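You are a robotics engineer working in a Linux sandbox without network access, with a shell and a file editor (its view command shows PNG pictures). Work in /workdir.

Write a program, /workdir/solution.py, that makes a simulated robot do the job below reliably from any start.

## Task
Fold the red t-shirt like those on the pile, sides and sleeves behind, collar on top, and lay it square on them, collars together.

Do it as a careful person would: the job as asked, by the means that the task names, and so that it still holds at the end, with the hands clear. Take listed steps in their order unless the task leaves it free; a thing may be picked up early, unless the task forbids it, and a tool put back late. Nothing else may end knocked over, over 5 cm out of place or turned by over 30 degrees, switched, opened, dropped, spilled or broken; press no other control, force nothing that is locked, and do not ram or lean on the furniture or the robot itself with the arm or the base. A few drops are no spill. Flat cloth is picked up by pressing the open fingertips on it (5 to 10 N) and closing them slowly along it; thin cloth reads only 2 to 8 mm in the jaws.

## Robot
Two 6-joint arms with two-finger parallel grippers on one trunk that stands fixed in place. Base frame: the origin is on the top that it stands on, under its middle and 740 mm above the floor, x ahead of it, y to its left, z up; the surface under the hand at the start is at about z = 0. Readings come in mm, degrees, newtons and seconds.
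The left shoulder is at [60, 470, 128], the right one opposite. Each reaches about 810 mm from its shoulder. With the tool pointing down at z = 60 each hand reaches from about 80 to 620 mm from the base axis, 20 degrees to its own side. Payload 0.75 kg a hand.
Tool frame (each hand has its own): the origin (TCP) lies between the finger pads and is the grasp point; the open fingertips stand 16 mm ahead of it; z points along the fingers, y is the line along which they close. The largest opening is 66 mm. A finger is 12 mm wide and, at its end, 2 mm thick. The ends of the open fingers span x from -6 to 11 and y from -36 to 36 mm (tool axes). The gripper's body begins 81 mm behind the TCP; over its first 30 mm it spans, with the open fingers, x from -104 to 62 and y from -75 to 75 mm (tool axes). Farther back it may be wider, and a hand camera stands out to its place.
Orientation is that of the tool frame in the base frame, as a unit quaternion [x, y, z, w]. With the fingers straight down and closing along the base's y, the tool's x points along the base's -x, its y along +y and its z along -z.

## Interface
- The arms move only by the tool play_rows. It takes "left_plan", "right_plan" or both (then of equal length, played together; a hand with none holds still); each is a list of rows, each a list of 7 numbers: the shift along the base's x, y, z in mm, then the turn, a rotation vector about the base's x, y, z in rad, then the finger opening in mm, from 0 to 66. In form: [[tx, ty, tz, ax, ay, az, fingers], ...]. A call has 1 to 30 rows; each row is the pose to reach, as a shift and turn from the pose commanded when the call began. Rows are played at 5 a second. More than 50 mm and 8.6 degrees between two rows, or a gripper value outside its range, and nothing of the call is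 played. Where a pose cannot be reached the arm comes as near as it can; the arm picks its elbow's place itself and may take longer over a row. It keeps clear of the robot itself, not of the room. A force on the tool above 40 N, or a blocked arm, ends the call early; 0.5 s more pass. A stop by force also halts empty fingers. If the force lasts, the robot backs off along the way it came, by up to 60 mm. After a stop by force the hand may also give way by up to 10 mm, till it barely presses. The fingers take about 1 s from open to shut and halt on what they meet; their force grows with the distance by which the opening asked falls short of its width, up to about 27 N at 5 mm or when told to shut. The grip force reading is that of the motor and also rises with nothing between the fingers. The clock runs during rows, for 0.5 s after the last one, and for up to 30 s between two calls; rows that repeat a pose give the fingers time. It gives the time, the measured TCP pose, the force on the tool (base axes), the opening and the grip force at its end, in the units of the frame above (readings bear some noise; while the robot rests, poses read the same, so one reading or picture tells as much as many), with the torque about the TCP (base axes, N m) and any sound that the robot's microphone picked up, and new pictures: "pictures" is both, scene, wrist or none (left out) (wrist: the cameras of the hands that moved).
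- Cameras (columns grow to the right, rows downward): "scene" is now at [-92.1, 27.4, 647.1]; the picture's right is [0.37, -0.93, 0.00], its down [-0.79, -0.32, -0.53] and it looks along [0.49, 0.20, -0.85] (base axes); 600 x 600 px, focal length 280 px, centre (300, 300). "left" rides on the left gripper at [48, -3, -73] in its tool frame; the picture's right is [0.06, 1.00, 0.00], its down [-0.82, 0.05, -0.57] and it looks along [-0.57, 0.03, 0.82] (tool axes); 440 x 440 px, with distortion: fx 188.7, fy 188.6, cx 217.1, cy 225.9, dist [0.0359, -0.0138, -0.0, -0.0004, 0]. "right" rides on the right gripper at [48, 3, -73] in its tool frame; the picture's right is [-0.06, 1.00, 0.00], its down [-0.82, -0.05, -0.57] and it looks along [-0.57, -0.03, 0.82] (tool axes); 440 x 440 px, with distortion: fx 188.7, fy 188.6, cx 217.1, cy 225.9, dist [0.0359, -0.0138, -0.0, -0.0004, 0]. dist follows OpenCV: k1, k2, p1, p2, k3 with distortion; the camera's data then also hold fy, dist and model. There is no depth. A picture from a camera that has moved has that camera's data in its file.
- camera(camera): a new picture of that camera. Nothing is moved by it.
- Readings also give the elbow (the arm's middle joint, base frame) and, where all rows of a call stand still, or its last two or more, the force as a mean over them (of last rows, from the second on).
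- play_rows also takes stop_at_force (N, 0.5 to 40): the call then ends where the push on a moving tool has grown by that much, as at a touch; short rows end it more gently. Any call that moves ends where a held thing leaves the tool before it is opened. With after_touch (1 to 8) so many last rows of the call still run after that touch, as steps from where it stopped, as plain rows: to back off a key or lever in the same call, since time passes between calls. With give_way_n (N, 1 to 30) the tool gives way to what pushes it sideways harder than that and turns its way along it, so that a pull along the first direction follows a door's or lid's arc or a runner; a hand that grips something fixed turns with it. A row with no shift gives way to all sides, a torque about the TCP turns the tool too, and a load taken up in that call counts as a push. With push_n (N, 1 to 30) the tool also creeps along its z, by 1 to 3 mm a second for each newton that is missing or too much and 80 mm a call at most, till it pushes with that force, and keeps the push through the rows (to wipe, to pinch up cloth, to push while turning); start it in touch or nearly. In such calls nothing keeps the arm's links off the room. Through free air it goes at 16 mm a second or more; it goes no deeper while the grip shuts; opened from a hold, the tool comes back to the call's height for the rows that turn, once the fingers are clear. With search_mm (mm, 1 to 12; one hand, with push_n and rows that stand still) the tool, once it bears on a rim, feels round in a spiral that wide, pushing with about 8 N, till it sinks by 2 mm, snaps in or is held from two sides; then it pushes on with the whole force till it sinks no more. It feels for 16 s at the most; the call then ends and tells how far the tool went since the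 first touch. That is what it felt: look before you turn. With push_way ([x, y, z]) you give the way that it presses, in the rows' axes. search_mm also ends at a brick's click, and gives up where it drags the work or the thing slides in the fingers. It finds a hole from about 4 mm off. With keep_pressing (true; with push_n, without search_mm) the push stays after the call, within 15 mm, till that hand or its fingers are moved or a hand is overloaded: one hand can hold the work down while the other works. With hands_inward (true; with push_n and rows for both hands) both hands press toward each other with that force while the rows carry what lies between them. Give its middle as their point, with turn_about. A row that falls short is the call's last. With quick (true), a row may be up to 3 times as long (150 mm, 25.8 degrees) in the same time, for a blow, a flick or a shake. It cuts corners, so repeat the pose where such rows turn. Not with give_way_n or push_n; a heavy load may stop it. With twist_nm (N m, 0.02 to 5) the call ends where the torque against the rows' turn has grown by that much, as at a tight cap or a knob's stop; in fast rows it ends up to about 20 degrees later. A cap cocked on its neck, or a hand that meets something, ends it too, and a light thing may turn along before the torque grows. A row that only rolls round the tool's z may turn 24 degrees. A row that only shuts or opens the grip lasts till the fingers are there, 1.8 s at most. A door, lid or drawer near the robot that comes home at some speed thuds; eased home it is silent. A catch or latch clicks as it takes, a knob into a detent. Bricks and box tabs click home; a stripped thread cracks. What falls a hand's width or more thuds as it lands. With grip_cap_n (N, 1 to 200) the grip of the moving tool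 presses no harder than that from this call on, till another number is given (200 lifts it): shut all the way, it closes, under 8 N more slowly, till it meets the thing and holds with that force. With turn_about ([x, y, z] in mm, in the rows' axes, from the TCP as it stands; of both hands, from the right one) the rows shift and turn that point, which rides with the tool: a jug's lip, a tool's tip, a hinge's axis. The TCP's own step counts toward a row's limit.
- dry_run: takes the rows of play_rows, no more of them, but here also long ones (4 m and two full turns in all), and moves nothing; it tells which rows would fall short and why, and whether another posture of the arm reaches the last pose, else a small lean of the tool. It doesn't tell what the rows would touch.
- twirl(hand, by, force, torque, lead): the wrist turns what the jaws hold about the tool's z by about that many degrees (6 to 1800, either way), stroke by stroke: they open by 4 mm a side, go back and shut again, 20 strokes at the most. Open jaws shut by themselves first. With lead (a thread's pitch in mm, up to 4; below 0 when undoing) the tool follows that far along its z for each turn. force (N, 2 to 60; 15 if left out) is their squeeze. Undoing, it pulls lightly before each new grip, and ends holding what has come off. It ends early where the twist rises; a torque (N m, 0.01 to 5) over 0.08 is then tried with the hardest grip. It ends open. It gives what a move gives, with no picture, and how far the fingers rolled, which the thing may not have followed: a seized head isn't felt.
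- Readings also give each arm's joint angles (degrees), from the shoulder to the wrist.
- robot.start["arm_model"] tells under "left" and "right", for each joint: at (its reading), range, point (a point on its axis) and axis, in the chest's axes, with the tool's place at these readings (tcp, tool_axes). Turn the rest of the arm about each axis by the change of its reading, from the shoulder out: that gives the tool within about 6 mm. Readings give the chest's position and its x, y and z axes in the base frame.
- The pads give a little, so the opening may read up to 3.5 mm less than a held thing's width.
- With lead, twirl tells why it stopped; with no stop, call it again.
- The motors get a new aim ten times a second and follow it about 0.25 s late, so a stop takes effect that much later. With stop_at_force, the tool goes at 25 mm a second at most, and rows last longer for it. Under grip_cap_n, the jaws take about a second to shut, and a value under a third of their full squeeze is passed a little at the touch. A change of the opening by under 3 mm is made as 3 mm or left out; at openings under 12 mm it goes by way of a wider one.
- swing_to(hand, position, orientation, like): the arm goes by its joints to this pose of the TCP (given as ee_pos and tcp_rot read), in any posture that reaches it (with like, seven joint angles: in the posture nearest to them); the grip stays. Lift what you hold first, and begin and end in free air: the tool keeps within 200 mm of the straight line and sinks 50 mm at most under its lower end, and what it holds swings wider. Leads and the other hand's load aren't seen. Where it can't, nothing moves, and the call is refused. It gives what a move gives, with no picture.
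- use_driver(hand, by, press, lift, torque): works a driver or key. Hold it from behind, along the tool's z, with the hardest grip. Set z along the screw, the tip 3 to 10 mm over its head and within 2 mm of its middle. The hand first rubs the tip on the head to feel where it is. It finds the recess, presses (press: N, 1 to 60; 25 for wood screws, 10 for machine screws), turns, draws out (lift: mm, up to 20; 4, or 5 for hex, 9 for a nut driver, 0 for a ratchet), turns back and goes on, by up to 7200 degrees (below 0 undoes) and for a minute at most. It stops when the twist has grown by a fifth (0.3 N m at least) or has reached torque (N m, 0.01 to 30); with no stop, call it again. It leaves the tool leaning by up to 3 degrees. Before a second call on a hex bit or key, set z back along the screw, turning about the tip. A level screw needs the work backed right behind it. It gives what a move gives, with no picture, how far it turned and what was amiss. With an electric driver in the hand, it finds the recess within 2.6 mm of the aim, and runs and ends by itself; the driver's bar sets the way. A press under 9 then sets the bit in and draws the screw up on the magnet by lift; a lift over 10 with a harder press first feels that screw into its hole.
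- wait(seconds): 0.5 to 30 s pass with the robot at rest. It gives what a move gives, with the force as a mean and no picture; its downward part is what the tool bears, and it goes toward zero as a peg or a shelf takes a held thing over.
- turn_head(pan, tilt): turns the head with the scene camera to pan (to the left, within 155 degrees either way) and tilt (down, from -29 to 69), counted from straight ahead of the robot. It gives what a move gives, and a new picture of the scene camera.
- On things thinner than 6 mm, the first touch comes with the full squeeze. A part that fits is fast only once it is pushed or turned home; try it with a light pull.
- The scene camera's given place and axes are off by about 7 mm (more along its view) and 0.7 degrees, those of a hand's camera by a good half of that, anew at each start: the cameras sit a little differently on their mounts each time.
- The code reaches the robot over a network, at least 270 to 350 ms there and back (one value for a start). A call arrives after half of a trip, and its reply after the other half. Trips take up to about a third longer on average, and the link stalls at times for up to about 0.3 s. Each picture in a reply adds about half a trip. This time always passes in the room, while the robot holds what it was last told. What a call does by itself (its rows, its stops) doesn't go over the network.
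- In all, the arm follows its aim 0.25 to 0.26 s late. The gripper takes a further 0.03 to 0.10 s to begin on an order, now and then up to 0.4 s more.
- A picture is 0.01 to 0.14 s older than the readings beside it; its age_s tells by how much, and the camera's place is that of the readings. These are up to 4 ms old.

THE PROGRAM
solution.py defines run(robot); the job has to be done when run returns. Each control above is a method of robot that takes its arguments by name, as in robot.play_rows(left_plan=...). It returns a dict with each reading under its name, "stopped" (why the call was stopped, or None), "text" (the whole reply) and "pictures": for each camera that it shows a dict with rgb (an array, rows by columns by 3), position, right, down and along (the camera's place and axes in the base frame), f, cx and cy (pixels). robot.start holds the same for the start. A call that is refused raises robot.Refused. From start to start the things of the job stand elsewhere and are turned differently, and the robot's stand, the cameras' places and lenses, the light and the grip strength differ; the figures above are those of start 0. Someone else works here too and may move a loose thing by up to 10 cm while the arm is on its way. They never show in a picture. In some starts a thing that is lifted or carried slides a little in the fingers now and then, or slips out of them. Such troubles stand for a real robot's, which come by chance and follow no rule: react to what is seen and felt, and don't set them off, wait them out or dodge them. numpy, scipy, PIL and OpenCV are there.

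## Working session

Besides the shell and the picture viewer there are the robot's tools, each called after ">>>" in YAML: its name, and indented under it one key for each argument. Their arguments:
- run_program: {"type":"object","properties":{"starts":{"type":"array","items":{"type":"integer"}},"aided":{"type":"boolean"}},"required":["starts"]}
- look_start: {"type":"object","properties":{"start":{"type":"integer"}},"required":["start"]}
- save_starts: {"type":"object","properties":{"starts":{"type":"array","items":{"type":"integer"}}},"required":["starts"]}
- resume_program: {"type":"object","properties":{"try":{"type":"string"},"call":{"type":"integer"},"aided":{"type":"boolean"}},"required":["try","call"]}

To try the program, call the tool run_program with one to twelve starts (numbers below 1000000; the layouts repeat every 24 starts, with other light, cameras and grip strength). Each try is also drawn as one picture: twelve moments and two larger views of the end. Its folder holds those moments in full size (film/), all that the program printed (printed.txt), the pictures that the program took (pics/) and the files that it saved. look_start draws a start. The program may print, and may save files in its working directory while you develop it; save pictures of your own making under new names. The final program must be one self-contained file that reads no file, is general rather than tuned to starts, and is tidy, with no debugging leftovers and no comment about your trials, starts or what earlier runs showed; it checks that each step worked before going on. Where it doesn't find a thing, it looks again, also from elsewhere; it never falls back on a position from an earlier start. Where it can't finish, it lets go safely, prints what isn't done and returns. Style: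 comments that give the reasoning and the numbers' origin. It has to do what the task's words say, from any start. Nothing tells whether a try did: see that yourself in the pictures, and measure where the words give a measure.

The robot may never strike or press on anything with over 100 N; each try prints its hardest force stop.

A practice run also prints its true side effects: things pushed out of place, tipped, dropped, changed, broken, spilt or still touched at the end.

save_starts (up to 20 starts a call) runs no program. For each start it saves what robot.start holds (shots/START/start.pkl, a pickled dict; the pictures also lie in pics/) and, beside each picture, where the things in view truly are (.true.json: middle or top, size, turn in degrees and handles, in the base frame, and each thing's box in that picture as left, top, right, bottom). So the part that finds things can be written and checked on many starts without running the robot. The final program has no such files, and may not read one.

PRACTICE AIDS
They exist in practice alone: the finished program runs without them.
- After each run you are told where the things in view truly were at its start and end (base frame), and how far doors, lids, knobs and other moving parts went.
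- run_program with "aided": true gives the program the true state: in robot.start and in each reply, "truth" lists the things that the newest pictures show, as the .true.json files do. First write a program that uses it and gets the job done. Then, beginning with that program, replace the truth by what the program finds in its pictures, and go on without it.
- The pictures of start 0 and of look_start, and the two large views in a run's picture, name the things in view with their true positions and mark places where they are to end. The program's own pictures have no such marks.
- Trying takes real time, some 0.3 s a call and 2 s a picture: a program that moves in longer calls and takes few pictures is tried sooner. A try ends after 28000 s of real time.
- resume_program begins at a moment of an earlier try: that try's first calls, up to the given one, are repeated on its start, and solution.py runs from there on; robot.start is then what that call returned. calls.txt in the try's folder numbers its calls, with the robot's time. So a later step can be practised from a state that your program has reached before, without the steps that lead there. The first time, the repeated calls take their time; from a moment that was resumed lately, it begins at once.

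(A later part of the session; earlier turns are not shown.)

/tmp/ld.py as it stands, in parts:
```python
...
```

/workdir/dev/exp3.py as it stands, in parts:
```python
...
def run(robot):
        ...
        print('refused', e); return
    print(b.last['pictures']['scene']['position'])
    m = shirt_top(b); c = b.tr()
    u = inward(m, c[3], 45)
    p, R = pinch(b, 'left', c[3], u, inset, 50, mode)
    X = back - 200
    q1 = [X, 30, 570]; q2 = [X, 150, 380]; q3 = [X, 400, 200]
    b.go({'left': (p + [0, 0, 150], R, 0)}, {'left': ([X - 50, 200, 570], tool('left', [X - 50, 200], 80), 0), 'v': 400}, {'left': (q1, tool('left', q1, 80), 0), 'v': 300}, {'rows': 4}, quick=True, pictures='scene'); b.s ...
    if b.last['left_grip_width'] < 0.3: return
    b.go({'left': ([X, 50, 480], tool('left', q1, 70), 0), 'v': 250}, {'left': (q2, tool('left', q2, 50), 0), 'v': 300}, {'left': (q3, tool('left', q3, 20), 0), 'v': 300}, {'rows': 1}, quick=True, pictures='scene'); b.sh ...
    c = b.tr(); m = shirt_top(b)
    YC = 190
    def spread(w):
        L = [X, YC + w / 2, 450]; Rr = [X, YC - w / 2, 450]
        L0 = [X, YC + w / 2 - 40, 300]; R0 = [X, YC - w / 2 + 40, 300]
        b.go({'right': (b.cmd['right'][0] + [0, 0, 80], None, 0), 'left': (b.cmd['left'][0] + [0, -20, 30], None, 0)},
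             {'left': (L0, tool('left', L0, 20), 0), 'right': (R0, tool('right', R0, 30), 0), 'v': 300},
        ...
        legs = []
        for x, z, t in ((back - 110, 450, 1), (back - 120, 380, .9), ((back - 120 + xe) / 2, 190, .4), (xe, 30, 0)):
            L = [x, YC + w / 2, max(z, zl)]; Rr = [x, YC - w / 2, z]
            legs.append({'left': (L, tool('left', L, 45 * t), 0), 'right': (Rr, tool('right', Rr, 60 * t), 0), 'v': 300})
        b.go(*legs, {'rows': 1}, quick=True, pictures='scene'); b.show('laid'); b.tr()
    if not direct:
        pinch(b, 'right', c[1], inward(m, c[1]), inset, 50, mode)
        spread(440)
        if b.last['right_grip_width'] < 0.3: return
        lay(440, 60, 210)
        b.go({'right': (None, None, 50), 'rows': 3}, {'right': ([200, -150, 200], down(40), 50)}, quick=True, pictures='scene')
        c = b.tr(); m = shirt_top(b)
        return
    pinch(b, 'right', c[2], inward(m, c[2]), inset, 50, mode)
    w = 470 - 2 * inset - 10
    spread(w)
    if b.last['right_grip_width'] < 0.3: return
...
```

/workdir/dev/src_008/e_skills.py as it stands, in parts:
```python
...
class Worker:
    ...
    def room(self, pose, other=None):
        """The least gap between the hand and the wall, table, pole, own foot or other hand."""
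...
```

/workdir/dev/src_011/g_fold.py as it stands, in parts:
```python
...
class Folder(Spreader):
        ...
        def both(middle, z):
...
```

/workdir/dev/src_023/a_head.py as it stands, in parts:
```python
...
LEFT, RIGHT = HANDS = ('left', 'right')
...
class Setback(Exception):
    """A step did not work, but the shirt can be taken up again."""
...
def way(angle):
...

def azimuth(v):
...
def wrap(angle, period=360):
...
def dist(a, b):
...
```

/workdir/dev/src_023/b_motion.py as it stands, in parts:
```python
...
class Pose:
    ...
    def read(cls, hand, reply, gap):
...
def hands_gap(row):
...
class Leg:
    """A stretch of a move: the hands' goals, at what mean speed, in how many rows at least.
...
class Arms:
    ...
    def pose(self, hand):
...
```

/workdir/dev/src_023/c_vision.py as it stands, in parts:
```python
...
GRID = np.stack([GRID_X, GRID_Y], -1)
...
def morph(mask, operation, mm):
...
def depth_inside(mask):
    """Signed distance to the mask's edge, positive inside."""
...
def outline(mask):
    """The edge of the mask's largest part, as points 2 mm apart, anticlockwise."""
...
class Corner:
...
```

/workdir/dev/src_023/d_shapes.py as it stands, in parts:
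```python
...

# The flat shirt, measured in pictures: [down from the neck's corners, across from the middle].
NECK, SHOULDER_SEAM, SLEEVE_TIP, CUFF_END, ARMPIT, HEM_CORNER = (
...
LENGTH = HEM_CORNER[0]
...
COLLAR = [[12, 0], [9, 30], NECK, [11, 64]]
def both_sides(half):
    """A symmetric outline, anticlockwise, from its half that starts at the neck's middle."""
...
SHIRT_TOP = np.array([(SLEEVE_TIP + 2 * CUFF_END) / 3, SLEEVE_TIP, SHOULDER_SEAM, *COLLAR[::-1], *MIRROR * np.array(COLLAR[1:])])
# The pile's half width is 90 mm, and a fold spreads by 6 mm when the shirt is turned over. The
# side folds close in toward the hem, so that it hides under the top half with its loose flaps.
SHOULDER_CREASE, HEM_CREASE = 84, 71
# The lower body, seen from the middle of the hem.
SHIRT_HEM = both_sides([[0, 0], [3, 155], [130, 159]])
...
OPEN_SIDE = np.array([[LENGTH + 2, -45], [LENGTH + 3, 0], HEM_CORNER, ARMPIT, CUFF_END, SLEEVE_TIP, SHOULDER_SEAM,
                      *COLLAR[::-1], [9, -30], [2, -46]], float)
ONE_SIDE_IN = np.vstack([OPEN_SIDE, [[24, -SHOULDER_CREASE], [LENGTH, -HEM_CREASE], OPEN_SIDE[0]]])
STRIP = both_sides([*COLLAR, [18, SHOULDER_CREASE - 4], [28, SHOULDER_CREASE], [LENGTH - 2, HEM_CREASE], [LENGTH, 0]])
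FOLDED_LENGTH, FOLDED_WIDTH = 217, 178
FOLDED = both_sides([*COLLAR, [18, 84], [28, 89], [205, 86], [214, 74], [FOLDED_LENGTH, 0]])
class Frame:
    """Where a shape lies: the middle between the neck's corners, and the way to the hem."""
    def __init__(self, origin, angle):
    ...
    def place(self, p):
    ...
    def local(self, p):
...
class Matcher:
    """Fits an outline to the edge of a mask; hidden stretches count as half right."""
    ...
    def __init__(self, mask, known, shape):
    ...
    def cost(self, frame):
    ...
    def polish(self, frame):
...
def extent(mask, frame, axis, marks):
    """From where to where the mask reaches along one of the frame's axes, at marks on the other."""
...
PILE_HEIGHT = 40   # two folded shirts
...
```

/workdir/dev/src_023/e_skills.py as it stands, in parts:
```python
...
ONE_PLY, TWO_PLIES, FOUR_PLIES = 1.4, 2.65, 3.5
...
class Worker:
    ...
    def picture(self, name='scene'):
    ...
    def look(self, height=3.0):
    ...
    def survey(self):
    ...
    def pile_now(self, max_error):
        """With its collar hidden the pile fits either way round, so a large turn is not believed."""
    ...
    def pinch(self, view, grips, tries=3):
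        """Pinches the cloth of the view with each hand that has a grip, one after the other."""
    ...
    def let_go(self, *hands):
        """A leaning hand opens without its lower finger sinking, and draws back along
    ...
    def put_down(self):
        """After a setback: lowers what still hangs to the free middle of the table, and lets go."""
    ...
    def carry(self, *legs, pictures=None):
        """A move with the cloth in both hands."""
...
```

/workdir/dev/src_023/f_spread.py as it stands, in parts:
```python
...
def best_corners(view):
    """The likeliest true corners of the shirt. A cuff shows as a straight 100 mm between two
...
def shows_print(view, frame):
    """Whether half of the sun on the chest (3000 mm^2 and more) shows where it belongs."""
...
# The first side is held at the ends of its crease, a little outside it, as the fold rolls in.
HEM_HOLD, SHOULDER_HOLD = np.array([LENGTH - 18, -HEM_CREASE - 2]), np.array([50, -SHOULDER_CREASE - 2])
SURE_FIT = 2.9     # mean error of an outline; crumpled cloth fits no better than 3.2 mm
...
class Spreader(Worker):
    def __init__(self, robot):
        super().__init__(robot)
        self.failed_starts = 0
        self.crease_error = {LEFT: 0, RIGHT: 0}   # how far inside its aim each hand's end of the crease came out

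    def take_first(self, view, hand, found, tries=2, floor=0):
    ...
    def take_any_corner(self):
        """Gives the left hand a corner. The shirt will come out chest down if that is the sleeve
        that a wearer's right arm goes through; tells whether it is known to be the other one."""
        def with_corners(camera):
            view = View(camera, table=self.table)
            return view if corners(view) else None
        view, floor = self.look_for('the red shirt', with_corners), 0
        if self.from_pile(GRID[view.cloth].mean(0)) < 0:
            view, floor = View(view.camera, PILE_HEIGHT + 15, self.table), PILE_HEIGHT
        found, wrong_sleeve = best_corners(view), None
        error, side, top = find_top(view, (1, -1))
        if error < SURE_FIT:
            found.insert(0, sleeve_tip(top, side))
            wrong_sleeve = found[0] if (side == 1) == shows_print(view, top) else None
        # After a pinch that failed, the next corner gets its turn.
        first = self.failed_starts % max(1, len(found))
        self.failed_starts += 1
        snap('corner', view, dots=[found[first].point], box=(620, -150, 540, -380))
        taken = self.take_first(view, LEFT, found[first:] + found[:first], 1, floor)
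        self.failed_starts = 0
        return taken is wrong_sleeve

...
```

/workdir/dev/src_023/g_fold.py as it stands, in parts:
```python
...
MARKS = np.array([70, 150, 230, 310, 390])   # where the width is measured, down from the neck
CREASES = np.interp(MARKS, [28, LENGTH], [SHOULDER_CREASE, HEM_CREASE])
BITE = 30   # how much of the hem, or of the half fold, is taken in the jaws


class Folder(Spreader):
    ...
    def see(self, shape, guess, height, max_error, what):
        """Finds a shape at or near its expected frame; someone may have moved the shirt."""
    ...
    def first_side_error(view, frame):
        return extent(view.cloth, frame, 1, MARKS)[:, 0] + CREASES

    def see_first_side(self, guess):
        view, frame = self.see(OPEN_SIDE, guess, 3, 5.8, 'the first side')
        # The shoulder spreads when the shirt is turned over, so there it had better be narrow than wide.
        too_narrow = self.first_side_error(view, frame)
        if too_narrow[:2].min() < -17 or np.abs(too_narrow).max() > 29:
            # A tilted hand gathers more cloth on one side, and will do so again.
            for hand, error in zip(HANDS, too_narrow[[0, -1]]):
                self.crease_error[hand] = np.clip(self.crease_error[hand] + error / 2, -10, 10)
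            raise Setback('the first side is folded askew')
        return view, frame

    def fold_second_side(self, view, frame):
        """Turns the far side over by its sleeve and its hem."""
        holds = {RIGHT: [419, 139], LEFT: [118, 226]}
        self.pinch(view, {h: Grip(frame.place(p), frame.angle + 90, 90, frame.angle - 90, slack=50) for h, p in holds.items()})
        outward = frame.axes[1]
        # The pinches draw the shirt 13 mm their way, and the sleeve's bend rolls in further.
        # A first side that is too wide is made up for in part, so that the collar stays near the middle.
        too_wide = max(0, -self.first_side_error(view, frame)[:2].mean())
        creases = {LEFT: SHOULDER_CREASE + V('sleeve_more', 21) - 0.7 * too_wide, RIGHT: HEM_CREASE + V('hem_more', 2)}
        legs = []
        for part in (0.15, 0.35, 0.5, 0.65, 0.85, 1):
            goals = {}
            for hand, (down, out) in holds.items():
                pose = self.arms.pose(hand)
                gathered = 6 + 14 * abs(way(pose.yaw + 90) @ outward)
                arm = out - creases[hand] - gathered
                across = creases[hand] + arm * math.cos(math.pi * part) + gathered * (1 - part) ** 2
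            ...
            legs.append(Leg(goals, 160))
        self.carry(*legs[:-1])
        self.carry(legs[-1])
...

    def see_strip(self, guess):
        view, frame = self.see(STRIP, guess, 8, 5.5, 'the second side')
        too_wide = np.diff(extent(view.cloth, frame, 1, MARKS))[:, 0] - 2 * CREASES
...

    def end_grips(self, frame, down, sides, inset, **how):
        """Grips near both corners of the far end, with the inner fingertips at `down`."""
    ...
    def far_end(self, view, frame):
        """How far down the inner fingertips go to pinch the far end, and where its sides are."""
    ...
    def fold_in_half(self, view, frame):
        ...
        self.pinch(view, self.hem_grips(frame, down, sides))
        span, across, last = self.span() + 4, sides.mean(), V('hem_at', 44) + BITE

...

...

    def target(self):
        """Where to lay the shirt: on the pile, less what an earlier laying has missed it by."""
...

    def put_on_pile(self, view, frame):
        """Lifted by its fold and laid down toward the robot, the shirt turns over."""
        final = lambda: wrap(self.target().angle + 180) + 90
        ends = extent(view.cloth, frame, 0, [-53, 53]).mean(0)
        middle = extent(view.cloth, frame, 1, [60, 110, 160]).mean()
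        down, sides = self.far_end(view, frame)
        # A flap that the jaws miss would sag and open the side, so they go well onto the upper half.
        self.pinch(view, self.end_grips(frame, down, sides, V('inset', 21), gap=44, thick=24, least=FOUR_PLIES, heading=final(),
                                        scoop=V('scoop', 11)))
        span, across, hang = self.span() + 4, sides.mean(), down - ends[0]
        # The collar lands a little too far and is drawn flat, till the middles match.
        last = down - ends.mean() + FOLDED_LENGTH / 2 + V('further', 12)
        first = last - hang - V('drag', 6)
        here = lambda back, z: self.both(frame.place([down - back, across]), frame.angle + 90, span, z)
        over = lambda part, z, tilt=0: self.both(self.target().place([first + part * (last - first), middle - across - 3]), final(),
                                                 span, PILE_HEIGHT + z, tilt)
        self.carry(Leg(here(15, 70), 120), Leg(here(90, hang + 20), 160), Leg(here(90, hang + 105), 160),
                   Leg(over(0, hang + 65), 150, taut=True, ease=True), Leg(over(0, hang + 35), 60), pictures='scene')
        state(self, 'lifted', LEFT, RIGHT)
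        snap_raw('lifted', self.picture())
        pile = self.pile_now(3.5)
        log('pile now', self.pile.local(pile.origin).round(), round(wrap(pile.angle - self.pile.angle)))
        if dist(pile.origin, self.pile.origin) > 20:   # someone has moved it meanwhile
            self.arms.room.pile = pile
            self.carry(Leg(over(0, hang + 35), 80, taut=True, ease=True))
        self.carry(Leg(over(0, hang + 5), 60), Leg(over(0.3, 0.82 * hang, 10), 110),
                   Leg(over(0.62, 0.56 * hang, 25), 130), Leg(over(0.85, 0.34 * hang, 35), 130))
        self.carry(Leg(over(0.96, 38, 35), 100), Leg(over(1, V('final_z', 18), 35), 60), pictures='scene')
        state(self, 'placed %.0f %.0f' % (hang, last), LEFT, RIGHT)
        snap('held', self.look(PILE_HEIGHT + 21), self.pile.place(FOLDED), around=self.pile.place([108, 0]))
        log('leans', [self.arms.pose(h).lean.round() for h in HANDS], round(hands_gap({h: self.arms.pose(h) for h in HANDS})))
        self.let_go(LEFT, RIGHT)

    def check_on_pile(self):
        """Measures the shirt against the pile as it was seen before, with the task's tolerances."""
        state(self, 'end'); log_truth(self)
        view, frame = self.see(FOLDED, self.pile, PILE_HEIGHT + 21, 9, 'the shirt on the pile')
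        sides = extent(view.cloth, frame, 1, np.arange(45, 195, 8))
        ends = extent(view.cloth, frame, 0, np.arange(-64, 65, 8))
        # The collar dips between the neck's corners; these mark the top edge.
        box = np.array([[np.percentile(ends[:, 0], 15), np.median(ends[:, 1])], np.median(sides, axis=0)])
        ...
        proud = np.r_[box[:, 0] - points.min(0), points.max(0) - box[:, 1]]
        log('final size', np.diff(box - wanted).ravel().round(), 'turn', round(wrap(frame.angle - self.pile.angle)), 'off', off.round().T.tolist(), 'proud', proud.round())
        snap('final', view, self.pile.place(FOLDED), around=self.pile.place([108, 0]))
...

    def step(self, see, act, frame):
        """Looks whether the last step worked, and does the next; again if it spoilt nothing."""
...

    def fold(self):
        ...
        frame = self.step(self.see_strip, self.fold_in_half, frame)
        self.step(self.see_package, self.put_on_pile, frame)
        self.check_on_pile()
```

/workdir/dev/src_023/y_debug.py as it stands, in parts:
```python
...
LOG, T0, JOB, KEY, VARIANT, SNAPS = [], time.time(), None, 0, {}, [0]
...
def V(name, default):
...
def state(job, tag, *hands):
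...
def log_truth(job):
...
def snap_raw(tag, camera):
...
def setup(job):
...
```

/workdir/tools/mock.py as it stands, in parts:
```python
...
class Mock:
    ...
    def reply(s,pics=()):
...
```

```bash
cd /workdir; python3 - <<'E'
import re
def sub(f,a,b):
    s=open(f).read(); assert s.count(a)==1,(f,a,s.count(a)); open(f,'w').write(s.replace(a,b))
d='src/d_shapes.py'; f='src/f_spread.py'; g='src/g_fold.py'
sub(d,"""# The pile's half width is 90 mm, and a fold spreads by 6 mm when the shirt is turned over. The
# side folds close in toward the hem, so that it hides under the top half with its loose flaps.
SHOULDER_CREASE, HEM_CREASE = 84, 71
""","""# The pile's half width is 90 mm, and a fold spreads by 9 mm when the shirt is turned over. The
# side folds close in toward the hem, so that it hides under the top half with its loose flaps.
SHOULDER_CREASE, HEM_CREASE = 81, 68
# Sliding and turning the shirt draws its collar toward the second side, so both folds lie so far that way.
DRIFT = 9
""")
sub(d,"[[24, -SHOULDER_CREASE], [LENGTH, -HEM_CREASE], OPEN_SIDE[0]]","[[24, DRIFT - SHOULDER_CREASE], [LENGTH, -HEM_CREASE], OPEN_SIDE[0]]")
sub(f,"np.array([50, -SHOULDER_CREASE - 2])","np.array([50, DRIFT - SHOULDER_CREASE - 2])")
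sub(g,"""CREASES = np.interp(MARKS, [28, LENGTH], [SHOULDER_CREASE, HEM_CREASE])
""","""CREASES = np.interp(MARKS, [28, LENGTH], [SHOULDER_CREASE, HEM_CREASE])
FIRST_CREASE = np.interp(MARKS, [28, LENGTH], [SHOULDER_CREASE - DRIFT, HEM_CREASE])
""")
sub(g,"""    def __init__(self, robot):
        super().__init__(robot)
        self.landing_error = np.zeros(3)   # down, across and turn, in the pile's frame

""","")
sub(g,"[:, 0] + CREASES","[:, 0] + FIRST_CREASE")
sub(g,"if too_narrow[:2].min() < -17 or np.abs(too_narrow).max() > 29:","if too_narrow[:2].min() < -17 or too_narrow[:2].max() > 20 or np.abs(too_narrow).max() > 29:")
sub(g,"SHOULDER_CREASE + V('sleeve_more', 21) - 0.7 * too_wide","SHOULDER_CREASE + DRIFT + V('sleeve_more', 21) - 0.5 * too_wide")
sub(g,"self.see(STRIP, guess, 8, 5.5,","self.see(STRIP, guess, 8, 6.5,")
sub(g,"V('hem_at', 44)","V('hem_at', 35)")
s=open(g).read()
a=s.index("    def target(self):"); b=s.index("    def step(self")
new='''    def put_on_pile(self, view, frame):
        """Lifted by its fold and laid down toward the robot, the shirt turns over. If it lands
        off the pile's middle, it is lifted again before the hands let go."""
        ends = extent(view.cloth, frame, 0, [-53, 53]).mean(0)
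        edges = extent(view.cloth, frame, 1, [60, 110, 160])
        down, sides = self.far_end(view, frame)
        target = self.pile
        heading = lambda: wrap(target.angle + 180) + 90
        # A flap that the jaws miss would sag and open the side, so they go well onto the upper half,
        # and their far tips go lower, so that they scoop up the lower half too.
        self.pinch(view, self.end_grips(frame, down, sides, V('inset', 19), gap=44, thick=24, least=FOUR_PLIES, heading=heading(),
                                        scoop=V('scoop', 15)))
        span, across, hang = self.span() + 4, sides.mean(), down - ends[0]
        # The collar lands a little too far and is drawn flat, till the middles match.
        last = down - ends.mean() + FOLDED_LENGTH / 2 + V('further', 12)
        first = last - hang - V('drag', 6)
        here = lambda back, z: Leg(self.both(frame.place([down - back, across]), frame.angle + 90, span, z), 150)

        def over(part, z, tilt, speed, **how):
            middle = target.place([first + part * (last - first), edges.mean() - across])
            return Leg(self.both(middle, heading(), span, PILE_HEIGHT + z, tilt), speed, **how)
        arc = [(0, hang + 35, 0, 60), (0, hang + 5, 0, 60), (0.3, 0.82 * hang, 10, 110), (0.62, 0.56 * hang, 25, 130),
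               (0.85, 0.34 * hang, 35, 130), (0.96, 38, 35, 100), (1, 18, 35, 60)]
        self.carry(here(15, 70), here(90, hang + 20), here(90, hang + 105), over(0, hang + 65, 0, 150, taut=True, ease=True),
                   over(*arc[0]), pictures='scene')
        state(self, 'lifted', LEFT, RIGHT)
        snap_raw('lifted', self.picture())
        pile = self.pile_now(3.5)
        log('pile now', self.pile.local(pile.origin).round(), round(wrap(pile.angle - self.pile.angle)))
        if dist(pile.origin, self.pile.origin) > 20:   # someone has moved it meanwhile
            target = self.arms.room.pile = pile
        for tries_left in (2, 1, 0):
            self.carry(over(*arc[0], taut=True), *(over(*point) for point in arc[1:-2]))
            self.carry(*(over(*point) for point in arc[-2:]), pictures='scene')
            state(self, 'placed %.0f %.0f' % (hang, last), LEFT, RIGHT)
            miss = self.landing_miss(np.ptp(ends), np.ptp(edges[0]))
            if not tries_left or np.abs(miss).max() < V('relay', 10):
                break
            self.carry(*(over(*point) for point in arc[-2::-1]))
            # The hanging end misses three times as far sideways as the hands do.
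            collar, fold = target.place([-miss, [FOLDED_LENGTH - miss[0], -miss[1] / 3]])
            target = Frame(collar, azimuth(fold - collar))
        log('leans', [self.arms.pose(h).lean.round() for h in HANDS], round(hands_gap({h: self.arms.pose(h) for h in HANDS})))
        self.let_go(LEFT, RIGHT)

    def landing_miss(self, length, width):
        """How far down and across the collar's end has landed from where it centres the shirt on the
        pile. The left arm may hide the left edge; turned over, the shirt is longer and wider."""
        view = self.look(ON_PILE)
        snap('held', view, self.pile.place(FOLDED), around=self.pile.place([108, 0]))
        points = self.pile.local(GRID[morph(view.cloth, cv2.MORPH_OPEN, 6)])
        if not len(points):
            return np.zeros(2)
        top = points[:, 0].min()
        across = points[points[:, 0] < top + 70, 1]
        middle = across.max() - max(np.ptp(across), width + 12) / 2
        miss = np.array([top + (length + 14) / 2, middle]) - PILE_EDGES.mean(0)
        log('miss', miss.round(), 'half', round(length), round(width), 'top', round(top), across.min().round(), across.max().round())
        return np.clip(miss, -30, 30)

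    def check_on_pile(self, spare):
        """Measures the shirt against the pile as it was seen before. The task allows 25 mm for size
        and edges and 15 mm for what sticks out; spare is kept back for the doubt in the measure."""
        state(self, 'end'); log_truth(self)
        view, frame = self.see(FOLDED, self.pile, ON_PILE, 7.5, 'the shirt on the pile')
        edge = self.pile.local(outline(view.cloth))
        top = edge[:, 0].min()
        off = np.array([edge.min(0), edge.max(0)]) - PILE_EDGES
        # What sticks out leaves a hollow beside it, about three quarters as deep.
        hull = cv2.convexHull(edge.astype(np.float32))
        hollow = max(cv2.pointPolygonTest(hull, tuple(map(float, p)), True) for p in edge[edge[:, 0] > top + 25])
        shoulders = edge[edge[:, 0] < top + 70, 1]
        middle = (shoulders.min() + shoulders.max()) / 2
        matcher = Matcher(view.cloth, view.known, both_sides(COLLAR))
        collar = min((matcher.polish(Frame(self.pile.place([top, middle + aside]), self.pile.angle + turn))
                      for aside in (-24, -8, 8, 24) for turn in (-6, 6)), key=matcher.cost)
        aside = self.pile.local(collar.place(COLLAR[0]))[1] - middle
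        log('final size', np.diff(off, axis=0).ravel().round(), 'turn', round(wrap(frame.angle - self.pile.angle)), 'off', off.round().T.tolist(), 'hollow', round(hollow), 'collar', round(aside), round(matcher.cost(collar), 1))
        snap('final', view, self.pile.place(FOLDED), around=self.pile.place([108, 0]))
        snap_wrist(self)
        faults = {
            'the shirt does not lie square on the pile': np.abs(off).max() > 25 - spare,
            'the shirt is not the size of the others': np.abs(off[1] - off[0]).max() > 25 - spare / 2,
            'something sticks out of the folded shirt': hollow > 12 - spare / 2,
            # The pile may have been moved meanwhile. Its side alone shows as a band of up to 15 mm.
            'the shirt does not cover the pile': (morph(view.blue, cv2.MORPH_OPEN, 15 + 25) & morph(view.cloth, cv2.MORPH_DILATE, 30)).any(),
            'the chest is not on top': not shows_print(view, frame),
            'the collar does not lie open in the middle': matcher.cost(collar) > 2.5 or abs(aside) > 25 - 0.7 * spare}
        if any(faults.values()):
            raise Setback(', and '.join(fault for fault, found in faults.items() if found))

'''
open(g,'w').write(s[:a]+new+s[b:])
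sub(g,"""BITE = 30 ""","""ON_PILE = PILE_HEIGHT + 18   # the height of the folded shirt's edge there
PILE_EDGES = np.array([[-2, -93], [219, 93]])   # the outermost cloth of a shirt that lies square on the pile
BITE = 30 """)
sub(g,"""        self.step(self.see_package, self.put_on_pile, frame)
        self.check_on_pile()
""","""        self.step(self.see_package, self.put_on_pile, frame)
""")
E
cat > /tmp/chk.py <<'E'
exec(open('/tmp/ld.py').read())
def snap(*a,**k): pass
snap_wrist=state=log_truth=snap
OUT=[]
def log(*a):
    if a[0] in('final size','miss'): OUT.append(' '.join(map(str,a)))
class R: start={'left_grip_width':0,'right_grip_width':0}
ims=[]
for s in S:
    j=Folder(R); j.table=s['table']; j.arms.room.pile=s['pile']; j.arms.reply={'pictures':{'scene':s['final']}}
    res=[];OUT.clear()
    for sp in(7,0):
        try: j.check_on_pile(sp); res.append('OK')
        except Setback as w: res.append(str(w).replace('the shirt ','').replace('the ','')[:60])
    tr=''
    if s['blue']:
        tp=Frame(s['blue']['centre'][:2],s['blue']['yaw']-90); c=tp.local(np.array(s['red']['corners'])); tr='true %s'%(np.c_[c.min(0),c.max(0)]-[[-114.5,114.5],[-94.5,94.5]]).round().astype(int).tolist()
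    print(s['name'].ljust(6),OUT[0][11:] if OUT else '',tr,'|',res[0],'|',res[1] if res[1]!=res[0] else '=')
E
python3 /tmp/chk.py
```

```text
15/3   [-3.  2.] turn 5 off [[-4.0, -7.0], [-3.0, -1.0]] hollow 8 collar -30 1.3 true [[11, -4], [-2, -8]] | collar does not lie open in middle | =
15/6   [ 9. 11.] turn 6 off [[-6.0, 4.0], [-17.0, -6.0]] hollow 6 collar -22 0.8 true [[7, -5], [-2, -9]] | collar does not lie open in middle | OK
15/8   [11.  8.] turn 0 off [[-15.0, -4.0], [1.0, 9.0]] hollow 7 collar -20 0.9 true [[8, -16], [3, -9]] | OK | =
15/12  [12.  0.] turn 0 off [[-14.0, -3.0], [-9.0, -9.0]] hollow 7 collar -34 1.5 true [[-14, -7], [6, -19]] | collar does not lie open in middle | =
15/15  [-4.  2.] turn 0 off [[5.0, 1.0], [1.0, 3.0]] hollow 4 collar -18 0.7 true [[27, -4], [1, -1]] | OK | =
15/16  [ -1. -10.] turn 2 off [[-2.0, -3.0], [5.0, -5.0]] hollow 3 collar -7 0.8 true [[-8, -10], [11, -4]] | OK | =
15/19  [ 3. 17.] turn -5 off [[1.0, 4.0], [-12.0, 5.0]] hollow 11 collar -17 0.7 true [[0, 1], [9, -2]] | something sticks out of folded shirt | OK
15/22  [4. 6.] turn 8 off [[-15.0, -10.0], [2.0, 8.0]] hollow 7 collar -26 1.4 true [[-10, -18], [-1, 5]] | collar does not lie open in middle | =
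15/25  [-16.   3.] turn -5 off [[17.0, 1.0], [4.0, 7.0]] hollow 4 collar -9 1.4 true [[40, -1], [4, 1]] | OK | =
16/24  [3. 6.] turn 2 off [[-6.0, -3.0], [-7.0, -1.0]] hollow 5 collar -1 1.3 true [[3, -7], [-6, -4]] | OK | =
16/29  [14.  5.] turn 2 off [[-11.0, 3.0], [-3.0, 3.0]] hollow 11 collar -4 1.1 true [[3, -2], [-2, -5]] | something sticks out of folded shirt | OK
16/31  [16. 17.] turn 7 off [[-7.0, 10.0], [-11.0, 6.0]] hollow 5 collar -22 0.4 true [[9, 3], [-8, -4]] | collar does not lie open in middle | OK
16/33  [-3. -1.] turn 7 off [[-5.0, -8.0], [-3.0, -3.0]] hollow 5 collar -17 1.8 true [[-2, -10], [-7, -9]] | OK | =
16/34  [14. 14.] turn 6 off [[-17.0, -3.0], [-4.0, 10.0]] hollow 6 collar -32 0.8 true [[3, -5], [-7, 6]] | collar does not lie open in middle | =
16/35  [9. 2.] turn 1 off [[-19.0, -11.0], [8.0, 10.0]] hollow 5 collar -20 0.9 true [[0, -11], [11, 7]] | does not lie square on pile, and collar does not lie open in | OK
16/38  [ 8. 16.] turn -6 off [[-17.0, -9.0], [-8.0, 8.0]] hollow 12 collar -6 1.3 true [[-18, -10], [17, 17]] | something sticks out of folded shirt | =
16/41  [-1. 14.] turn 6 off [[-8.0, -9.0], [-10.0, 4.0]] hollow 7 collar 8 2.0 true [[-7, -4], [-17, -3]] | OK | =
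16/42  [5. 5.] turn 0 off [[-10.0, -5.0], [6.0, 12.0]] hollow 11 collar -17 1.2 true [[2, -15], [7, 3]] | something sticks out of folded shirt | OK
16/44  [ 9. 14.] turn 3 off [[-12.0, -3.0], [12.0, 25.0]] hollow 2 collar -6 1.0 true [[16, -8], [19, 10]] | does not lie square on pile | =
17/27  [ 9. 54.] turn 3 off [[-12.0, -3.0], [-45.0, 10.0]] hollow 8 collar 13 1.5 true [[-13, -18], [-40, -2]] | does not lie square on pile, and is not size of others | =
17/30  [24. 37.] turn 6 off [[-24.0, 0.0], [-10.0, 27.0]] hollow 18 collar 32 2.1 true [[-4, -10], [0, 28]] | does not lie square on pile, and is not size of others, and  | =
17/32  [31. 53.] turn -12 off [[-17.0, 14.0], [-35.0, 18.0]] hollow 7 collar 41 1.8 true [[18, 3], [-30, 13]] | does not lie square on pile, and is not size of others, and  | =
17/36  [5. 4.] turn -2 off [[-8.0, -3.0], [-2.0, 2.0]] hollow 7 collar -11 1.4 true [[5, -4], [7, -1]] | OK | =
17/37  [ 9. 46.] turn -4 off [[-12.0, -3.0], [-26.0, 20.0]] hollow 21 collar 10 1.5 true [[-3, -12], [14, 20]] | does not lie square on pile, and is not size of others, and  | =
17/43  [ 8. 12.] turn -1 off [[-10.0, -2.0], [12.0, 24.0]] hollow 5 collar -11 1.5 true [[-1, -6], [16, 32]] | does not lie square on pile | OK
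17/45  [-3.  8.] turn 2 off [[-13.0, -16.0], [8.0, 16.0]] hollow 5 collar -7 1.1 true [[-11, -19], [10, -4]] | OK | =
17/62  [1. 2.] turn 1 off [[-13.0, -12.0], [13.0, 15.0]] hollow 6 collar -15 2.2 true [[-4, -26], [17, 18]] | OK | =
17/65  [14. 16.] turn 2 off [[-9.0, 5.0], [-8.0, 8.0]] hollow 7 collar -8 1.2 true [[4, -8], [-8, 0]] | OK | =
22/26  [ 5. 28.] turn -2 off [[-6.0, -1.0], [-28.0, -0.0]] hollow 17 collar -14 1.8 true [[4, -7], [2, -1]] | does not lie square on pile, and is not size of others, and  | =
22/27  [ 17. -25.] turn 2 off [[-13.0, 4.0], [-2.0, -27.0]] hollow 4 collar 14 1.6 true [[-17, -1], [13, -32]] | does not lie square on pile, and is not size of others | =
22/28  [17. 46.] turn 1 off [[-14.0, 4.0], [-27.0, 19.0]] hollow 12 collar -7 1.5 true [[7, -1], [-9, 22]] | does not lie square on pile, and is not size of others, and  | =
22/32  [15. 28.] turn 4 off [[-9.0, 6.0], [-2.0, 27.0]] hollow 9 collar -15 0.8 true [[23, -3], [11, 28]] | does not lie square on pile, and is not size of others, and  | does not lie square on pile, and is not size of others
22/37  [10. 62.] turn -8 off [[-12.0, -2.0], [-28.0, 35.0]] hollow 12 collar 23 2.3 true [[6, -8], [6, 24]] | does not lie square on pile, and is not size of others, and  | does not lie square on pile, and is not size of others
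22/39  [4. 4.] turn -2 off [[24.0, 28.0], [-2.0, 2.0]] hollow 8 collar -12 0.7 true [[46, 25], [1, 2]] | does not lie square on pile | =
22/43  [ 5. -8.] turn 0 off [[-3.0, 2.0], [11.0, 3.0]] hollow 6 collar -25 0.8 true [[-2, -2], [16, -9]] | collar does not lie open in middle | =
22/46  [15. -1.] turn 8 off [[-15.0, 0.0], [3.0, 2.0]] hollow 9 collar -22 1.0 true [[2, -3], [6, -16]] | something sticks out of folded shirt, and collar does not li | OK
22/47  [23. 37.] turn -2 off [[-7.0, 16.0], [-10.0, 27.0]] hollow 13 collar 10 0.5 true [[18, 10], [19, 12]] | does not lie square on pile, and is not size of others, and  | =
22/59  [-18.  -3.] turn -4 off [[17.0, -0.0], [9.0, 7.0]] hollow 7 collar -6 2.3 true [[40, -1], [7, 7]] | OK | =
23/75  [17. 18.] turn 4 off [[-8.0, 9.0], [-14.0, 4.0]] hollow 10 collar -21 1.3 true [[1, 9], [8, -16]] | something sticks out of folded shirt, and collar does not li | OK
23/78  [22. 18.] turn 8 off [[0.0, 22.0], [-18.0, 0.0]] hollow 13 collar -26 0.8 true [[12, 26], [-8, -11]] | does not lie square on pile, and is not size of others, and  | something sticks out of folded shirt, and collar does not li
23/80  [ 4. 19.] turn 6 off [[-13.0, -8.0], [-11.0, 8.0]] hollow 8 collar -9 1.6 true [[-11, -14], [-13, -10]] | OK | =
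23/83  [  6. -11.] turn 3 off [[12.0, 19.0], [2.0, -9.0]] hollow 4 collar -30 0.6 true [[27, 29], [-1, -25]] | does not lie square on pile, and collar does not lie open in | collar does not lie open in middle
23/84  [ 5. 13.] turn 0 off [[-13.0, -8.0], [8.0, 21.0]] hollow 5 collar -5 1.6 true [[5, -16], [6, 26]] | does not lie square on pile | OK
23/86  [ 7. 13.] turn 3 off [[-8.0, -1.0], [-1.0, 11.0]] hollow 3 collar -17 0.8 true [[11, -4], [2, 5]] | OK | =
23/88  [11.  5.] turn 11 off [[-2.0, 9.0], [-24.0, -19.0]] hollow 4 collar -21 2.4 true [[6, 14], [-29, -26]] | does not lie square on pile, and collar does not lie open in | OK
23/89  [21. 26.] turn -2 off [[-11.0, 10.0], [-5.0, 20.0]] hollow 6 collar -5 1.0 true [[12, 2], [-2, 8]] | does not lie square on pile, and is not size of others | is not size of others
23/91  [-3. 27.] turn 2 off [[8.0, 5.0], [-12.0, 15.0]] hollow 5 collar -16 0.5  | is not size of others | =
```

```bash
cd /workdir; python3 - <<'E'
def sub(f,a,b):
    s=open(f).read(); assert s.count(a)==1,(f,a,s.count(a)); open(f,'w').write(s.replace(a,b))
f='src/f_spread.py'; g='src/g_fold.py'
sub(g,"""        miss = np.array([top + (length + 14) / 2, middle]) - PILE_EDGES.mean(0)
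""","""        # The shoulders slope, so that end had better lie a little far than short.
        miss = np.array([top + (length + 14) / 2 + 3, middle]) - PILE_EDGES.mean(0)
""")
sub(f,"""        found, wrong_sleeve = best_corners(view), None
""","""        middle = Corner(GRID.reshape(-1, 2)[np.argmax(depth_inside(view.cloth))], way(0))   # if no corner will do
        found, wrong_sleeve = best_corners(view) + [middle], None
""")
sub(f,"self.failed_starts % max(1, len(found))","self.failed_starts % len(found)")
E
cat > src/z_exp.py <<'E'


MAX_ATTEMPTS, HARD_STOP = 5, 262


def run(robot):
    job = Folder(robot)
    setup(job)
    job.survey()
    try:
        for attempt in range(MAX_ATTEMPTS):
            key = KEY + attempt
            VARIANT.update(relay=[6, 10][key % 2])
            VARIANT.update(globals().get('FORCE', {}))
            log('ATTEMPT', attempt, VARIANT)
            try:
                job.fold()
                job.check_on_pile(7)
                log('DONE'); print('done', job.arms.reply['time_s'], attempt, end='; ')
                return
            except Setback as why:
                log('SETBACK', why)
                print(why, round(job.arms.reply['time_s']), end='; ')
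                if 'FINAL' in VARIANT or any('see the shirt on the pile' in l for l in LOG): return
                job.put_down()
    except TimeoutError:
        print('time')
E
tools/build.sh; cat tools/mockall.py; ls tools
```

```text
built
import subprocess,os,json,glob,sys
from concurrent.futures import ThreadPoolExecutor
W={13:520,20:520,2:570,4:570,9:570,12:570,16:570,0:670,3:670,11:670,17:670,21:670}
def truth_of(n):
    T={}
    for m in [k for k in map(int,os.listdir('/workdir/shots')) if k%24==n%24]:
        for g in glob.glob(f'/workdir/shots/{m}/pics/*.true.json'):
            for t in json.load(open(g))['things']: T[t['name']]=t
    return T
def one(n):
    t=truth_of(n).get('folded blue t-shirt') or truth_of(n).get('folded green t-shirt')
    if not t:
        import re,math
        for f in sorted(glob.glob('/workdir/runs/01*_start%d/log.txt'%n)):
            m=re.search(r'pile \[\s*(\S+)\s+(\S+)\s*\] (\S+)',open(f).read())
            if m: x,y,a=map(float,m.groups()); t=dict(centre=[round(x+108*math.cos(math.radians(a))),round(y+108*math.sin(math.radians(a)))],yaw=a+90)
    if not t: return '== %d none'%n
    a=(t['yaw']+180)%180-90
    o=subprocess.run(['python3','/workdir/tools/mock.py',str(W.get(n,620)),str(t['centre'][0]),str(t['centre'][1]),str(a)],capture_output=True,text=True,env=dict(os.environ,SLOT=str(n),OMP_NUM_THREADS='1'))
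    L=[l[:170] for l in o.stdout.split('\n') if any(k in l for k in ('!!','leans','no poses','SETBACK in'))or 'SETBACK' in l and 'chest' not in l]
    return '== %d %s %s %s\n'%(n,W.get(n,620),t['centre'][:2],a)+'\n'.join(L)+o.stderr[-400:]
for r in ThreadPoolExecutor(2).map(one,[int(a) for a in sys.argv[1:]] or range(24)): print(r,flush=True)
build.sh
dataset.py
ds_hem.py
ds_policy.py
ds_span.py
endpics.py
ends.py
finals.py
finalset.py
handbox.py
laid.py
lib.py
lib2.py
mock.py
mockall.py
mont.py
montage_starts.py
neck.py
opens.py
pincherr.py
pinchstats.py
scissor.py
seqs.py
snaps.py
story.sh
tops.py
```

```bash
cd /workdir; cat tools/mock.py; timeout 500 python3 tools/mockall.py 2>&1 | tail -80
```

```text
import sys,os,json,pickle,numpy as np,cv2,math,time
from scipy.spatial.transform import Rotation as Rot
D='/tmp/mock'+os.environ.get('SLOT',''); os.makedirs(D,exist_ok=True); os.chdir(D)
if os.path.exists('log.txt'): os.remove('log.txt')
S={}; exec(compile(open('/workdir/solution.py').read(),'/workdir/solution.py','exec'),S)
B={}; exec(open('/workdir/dev/base1.py').read(),B)
FAR=float(sys.argv[1]) if len(sys.argv)>1 else 620
PILE=[float(x) for x in sys.argv[2:5]] or [150,-180,10]
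G=S['GRID']; paint=S['paint']; Frame=S['Frame']
scene=json.load(open('/workdir/runs/007_start9/pics/001_scene.json'))
def load(f):
    c=json.load(open(f+'.json')); c['rgb']=cv2.imread(f+'.png')[:,:,::-1].copy(); return c
T9=S['Table'](S['View'](load('/workdir/runs/007_start9/pics/001_scene')))
def mask(n,dx=0,dy=0):
    m=S['View'](load(f'/workdir/runs/007_start9/pics/{n}_scene'),3,T9).cloth
    return np.roll(m,(-dx//2,-dy//2),(0,1))
ROOM=S['Room'](); ROOM.wall=FAR; ROOM.pile=Frame(np.array(PILE[:2])+108*S['way'](PILE[2]),PILE[2]+180)
class Mock:
    class Refused(Exception): pass
    def __init__(s):
        st=pickle.load(open('/workdir/shots/9/start.pkl','rb')); s.wcam={h:st['pictures'][h] for h in('left','right')}
        s.p={h:np.array(st[h+'_ee_pos']) for h in s.wcam}; s.R={h:Rot.from_quat(st[h+'_tcp_rot']) for h in s.wcam}
        s.rel={h:{k:s.R[h].inv().apply(np.array(s.wcam[h][k])-(s.p[h] if k=='position' else 0)) for k in('position','right','down','along')} for h in s.wcam}
        s.g={h:66 for h in s.wcam}; s.t=0; s.cloth=mask('001'); s.sun=None; s.start=s.reply(['scene'])
    def render(s,cam):
        tex=np.full(G.shape[:2]+(3,),200,np.uint8); tex[G[...,0]>FAR]=(150,140,120); tex[G[...,0]<FAR-750]=(160,100,100)
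        tex[s.cloth]=(150,55,55)
        if s.sun is not None: tex[np.linalg.norm(G-s.sun,axis=-1)<35]=(210,180,80)
        n=600 if 'dist' not in cam or cam['dist'] is None else 440
        u,v=np.meshgrid(np.arange(n),np.arange(n)); x=(u-cam['cx'])/cam['f']; y=(v-cam['cy'])/cam['f']
        d=np.array(cam['along'])+x[...,None]*np.array(cam['right'])+y[...,None]*np.array(cam['down']); p=np.array(cam['position'])
        def lay(tex,z,border):
            P=p+d*((z-p[2])/np.minimum(d[...,2],-1e-3))[...,None]; c=np.clip(S['to_cell'](P),-99,9999).astype(np.float32)
            return cv2.remap(tex,c[...,0],c[...,1],cv2.INTER_LINEAR,borderValue=border)
        im=lay(tex,3,(150,140,120))
        f=Frame(np.array(PILE[:2])+108*S['way'](PILE[2]),PILE[2]+180)
        if p[2]>45: im[lay(paint(f.place(S['FOLDED'])).astype(np.uint8),40,0)>0]=(60,100,180)
        if p[2]>65 and getattr(s,'top',None) is not None: im[lay(s.top.astype(np.uint8),58,0)>0]=(150,55,55)
        return dict(cam,rgb=im)
    def reply(s,pics=()):
        r=dict(time_s=s.t,stopped=None,text='',pictures={})
        for h in s.p:
            r.update({h+'_ee_pos':s.p[h].tolist(),h+'_tcp_rot':s.R[h].as_quat().tolist(),h+'_grip_width':s.g[h] or float(os.environ.get('THIN',5)),h+'_force':[0,0,0],h+'_finger_force':0})
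        for n in pics:
            cam=scene if n=='scene' else dict(s.wcam[n],**{k:s.R[n].apply(v)+(s.p[n] if k=='position' else 0) for k,v in s.rel[n].items()})
            r['pictures'][n]=s.render(cam)
        return r
    def turn_head(s,pan,tilt): s.t+=1.5; return s.reply(['scene'])
    def camera(s,camera): return s.reply([camera])
    def wait(s,seconds): s.t+=seconds; return s.reply()
    def play_rows(s,left_plan=None,right_plan=None,pictures=None,quick=False,**kw):
        plans={h:p for h,p in(('left',left_plan),('right',right_plan)) if p}
        if 'stop_at_force' in kw: plans={h:p[:2] for h,p in plans.items()}
        p0=dict(s.p);R0=dict(s.R); n=len(next(iter(plans.values()))); assert 1<=n<=30
        k=3 if quick else 1; worst={}
        def note(key,val):
            if key not in worst or val<worst[key][0]: worst[key]=(val,i,{h:s.p[h].round().tolist() for h in plans})
        for i in range(n):
            for h,pl in plans.items():
                p=p0[h]+pl[i][:3]; R=Rot.from_rotvec(pl[i][3:6])*R0[h]
                assert np.linalg.norm(p-s.p[h])<=50*k and np.degrees((R*s.R[h].inv()).magnitude())<=8.6*k,(h,i,p,s.p[h])
                s.p[h],s.R[h],s.g[h]=p,R,pl[i][6]; assert 0<=pl[i][6]<=66
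                q=B['ik'](h,p,R)
                if q is None: note(h+' UNREACHABLE',-1)
                else:
                    if q[4]<12: note(h+' wrist near straight',q[4])
                    if q[4]>122 or abs(q[5])>172 or abs(q[3])>80 or not -100<q[1]<68 or q[2]>172: note(h+' joints %s'%q.round(),-1)
            r=s.reply(); P={h:S['Pose'].read(h,r,0) for h in s.p}
            for h in plans:
                room=P[h].margins(P[h].lean[None],ROOM)[1][0]
                if room<10: note(h+' room',round(room))
            if S['hands_gap'](P)<17: note('hands',round(S['hands_gap'](P)))
        for key,v in list(worst.items())[:4]: S['log']('   !!',key,v)
        if n>=29: S['log']('   .. rows',n)
        s.t+=n/5+0.9
        return s.reply({None:[],'scene':['scene'],'wrist':list(plans),'both':['scene',*plans]}[pictures])
m=Mock(); st=S['state']; N=[0]
way=S['way']; az=S['azimuth']
if os.environ.get('FORCE'): S['FORCE']=eval(os.environ['FORCE'])
def state(job,tag,*hands):
    st(job,tag,*hands); L,R=job.place_of('left')[:2],job.place_of('right')[:2]; tag=tag.split()[0]; mid=(L+R)/2; h=az(L-R)
    if tag=='trailed': m.cloth=mask('006',-40,20)
    if tag=='away':
        m.sun=None; m.cloth=paint(Frame(mid+[170,0],180).place(S['SHIRT']))&(G[...,0]<mid[0]-10)
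    if tag=='toward':
        f=Frame([0,0],-136); hold=f.place([423,96]); f=Frame(R-hold-[40,0],f.angle)
        m.cloth=paint(f.place(S['SHIRT']))&(G[...,0]>mid[0]-10); m.sun=f.place(S['PRINT'])
    if tag=='laid':
        f=Frame(mid,h+180); f=Frame(mid,h+180-2.5); m.f=Frame(f.place([-234,80]),f.angle); m.sun=None
        m.cloth=paint(m.f.place(S['ONE_SIDE_IN']))
    if tag=='flap': m.cloth=paint(m.f.place(S['STRIP']+[0,13]))
    if tag=='slid':
        sp=np.array(S['V']('spot',[95,15])); f=Frame(L,h+180-az([350,-35]-sp)); m.f=Frame(f.place([7,0]-sp),f.angle); m.cloth=paint(m.f.place(S['STRIP']))
    if tag=='halved': m.cloth=paint(m.f.place(S['FOLDED']))
    if tag=='placed':
        m.cloth=np.zeros_like(m.cloth); m.top=paint(Frame(mid+190*way(h-90),h+90).place(S['FOLDED']))
    if 'scene' in job.arms.reply['pictures']: job.arms.reply=m.reply(['scene'])
S['state']=state
S['MAX_ATTEMPTS']=1
t0=time.time()
try: S['run'](m)
finally: print(open('log.txt').read()); print('cpu',time.time()-t0)
== 0 670 [255.0, -141.0] -9.0
113.1 #43 leans [(75, [-3.0, -33.0]), (75, [-6.0, 18.0])] 38
147.6 #55 leans [array([ 23., -17.]), array([37., 10.])] 31
== 1 620 [118.0, -197.0] 11.0
111.7 #43 leans [(75, [-4.0, -32.0]), (75, [-13.0, 18.0])] 39
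146.2 #55 leans [array([  2., -20.]), array([33., 14.])] 23
== 2 570 [176.0, -184.0] 26.0
114.5 #43 leans [(61, [-11.0, -37.0]), (55, [0.0, 11.0])] 30
149.4 #55 leans [array([ 13., -24.]), array([29.,  7.])] 23
== 3 670 [182.0, -163.0] -2.0
113.1 #43 leans [(73, [10.0, -29.0]), (79, [-4.0, 14.0])] 29
147.0 #55 leans [array([ 15., -21.]), array([37., 22.])] 31
== 4 570 [79.0, -213.0] -7.0
113.9 #43 leans [(67, [-22.0, -33.0]), (55, [10.0, -3.0])] 21
148.4 #55 leans [array([ -5., -20.]), array([35., -1.])] 33
== 5 620 [240, -82] -23.0
114.7 #43 leans [(66, [16.0, -21.0]), (72, [25.0, 19.0])] 30
149.6 #55 leans [array([ 21., -27.]), array([38.,  1.])] 33
== 6 620 [215.0, -131.0] 14.0
113.9 #43 leans [(71, [8.0, -29.0]), (71, [16.0, 15.0])] 29
148.8 #55 leans [array([ 21., -14.]), array([29., 30.])] 25
== 7 620 [30, -244] 4.0
113.7 #43 leans [(-90, [10.0, -32.0]), (90, [28.0, 24.0])] 25
147.4 #55 leans [array([-23., -21.]), array([35.,  2.])] 51
== 8 620 [134.0, -191.0] 19.0
111.7 #43 leans [(75, [-4.0, -32.0]), (75, [-13.0, 18.0])] 39
146.2 #55 leans [array([  4., -22.]), array([31., 19.])] 29
== 9 570 [78, -194] -2.0
113.9 #43 leans [(67, [-22.0, -33.0]), (55, [10.0, -3.0])] 21
148.6 #55 leans [array([ -7., -19.]), array([35.,  6.])] 27
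== 10 620 [70.0, -214.0] 2.0
113.3 #43 leans [(87, [4.0, -12.0]), (87, [12.0, 27.0])] 34
147.4 #55 leans [array([-10., -13.]), array([35.,  1.])] 27
== 11 670 [78.0, -225.0] 3.0
114.1 #43 leans [(-90, [17.0, -30.0]), (90, [23.0, 28.0])] 28
147.8 #55 leans [array([ -8., -17.]), array([35.,  1.])] 27
== 12 570 [44, -224] 11.0
113.9 #43 leans [(67, [-22.0, -33.0]), (55, [10.0, -3.0])] 21
148.6 #55 leans [array([-21., -19.]), array([34.,  6.])] 44
== 13 520 [63, -195] -18.0
 58.6 #20    !! right room (9, 5, {'left': [141.0, 294.0, 26.0], 'right': [213.0, -86.0, 26.0]})
111.9 #43 leans [(61, [-19.0, -35.0]), (55, [4.0, 4.0])] 22
146.8 #55 leans [array([ -5., -14.]), array([35., -7.])] 30
== 14 620 [185.0, -183.0] 23.0
113.9 #43 leans [(75, [-4.0, -32.0]), (75, [-13.0, 18.0])] 39
148.4 #55 leans [array([ 16., -28.]), array([27., 19.])] 28
== 15 620 [213.0, -150.0] 9.0
114.5 #43 leans [(75, [-4.0, -32.0]), (75, [-13.0, 23.0])] 52
149.2 #55 leans [array([ 20., -14.]), array([19., 18.])] 35
== 16 570 [107.0, -203.0] -28.0
113.9 #43 leans [(67, [-22.0, -33.0]), (55, [10.0, -3.0])] 21
148.4 #55 leans [array([  6., -22.]), array([36., -6.])] 31
== 17 670 [243.0, -93.0] -23.0
112.9 #43 leans [(67, [16.0, -20.0]), (61, [25.0, 17.0])] 25
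147.8 #55 leans [array([ 22., -28.]), array([38.,  0.])] 37
== 18 620 [138.0, -198.0] 22.0
111.7 #43 leans [(75, [-4.0, -32.0]), (75, [-13.0, 18.0])] 39
146.2 #55 leans [array([  4., -21.]), array([32., 13.])] 22
== 19 620 [56, -186] -18.0
113.1 #43 leans [(-81, [27.0, -26.0]), (87, [9.0, 31.0])] 30
147.2 #55 leans [array([-8., -8.]), array([36., -4.])] 33
== 20 520 [6, -222] -18.0
111.7 #43 leans [(61, [-19.0, -35.0]), (55, [4.0, 4.0])] 22
146.8 #55 leans [array([-25., -10.]), array([ 33., -11.])] 41
== 21 670 [208.0, -114.0] 2.0
112.3 #43 leans [(71, [8.0, -29.0]), (71, [16.0, 15.0])] 30
147.2 #55 leans [array([ 16., -21.]), array([35., 25.])] 37
== 22 620 [92, -166] -2.0
111.7 #43 leans [(75, [-4.0, -32.0]), (75, [-13.0, 18.0])] 39
146.2 #55 leans [array([ -7., -13.]), array([36., 18.])] 38
== 23 620 [104.0, -200.0] 21.0
111.7 #43 leans [(75, [-4.0, -32.0]), (75, [-13.0, 18.0])] 39
146.2 #55 leans [array([ -5., -18.]), array([33., 12.])] 29
```

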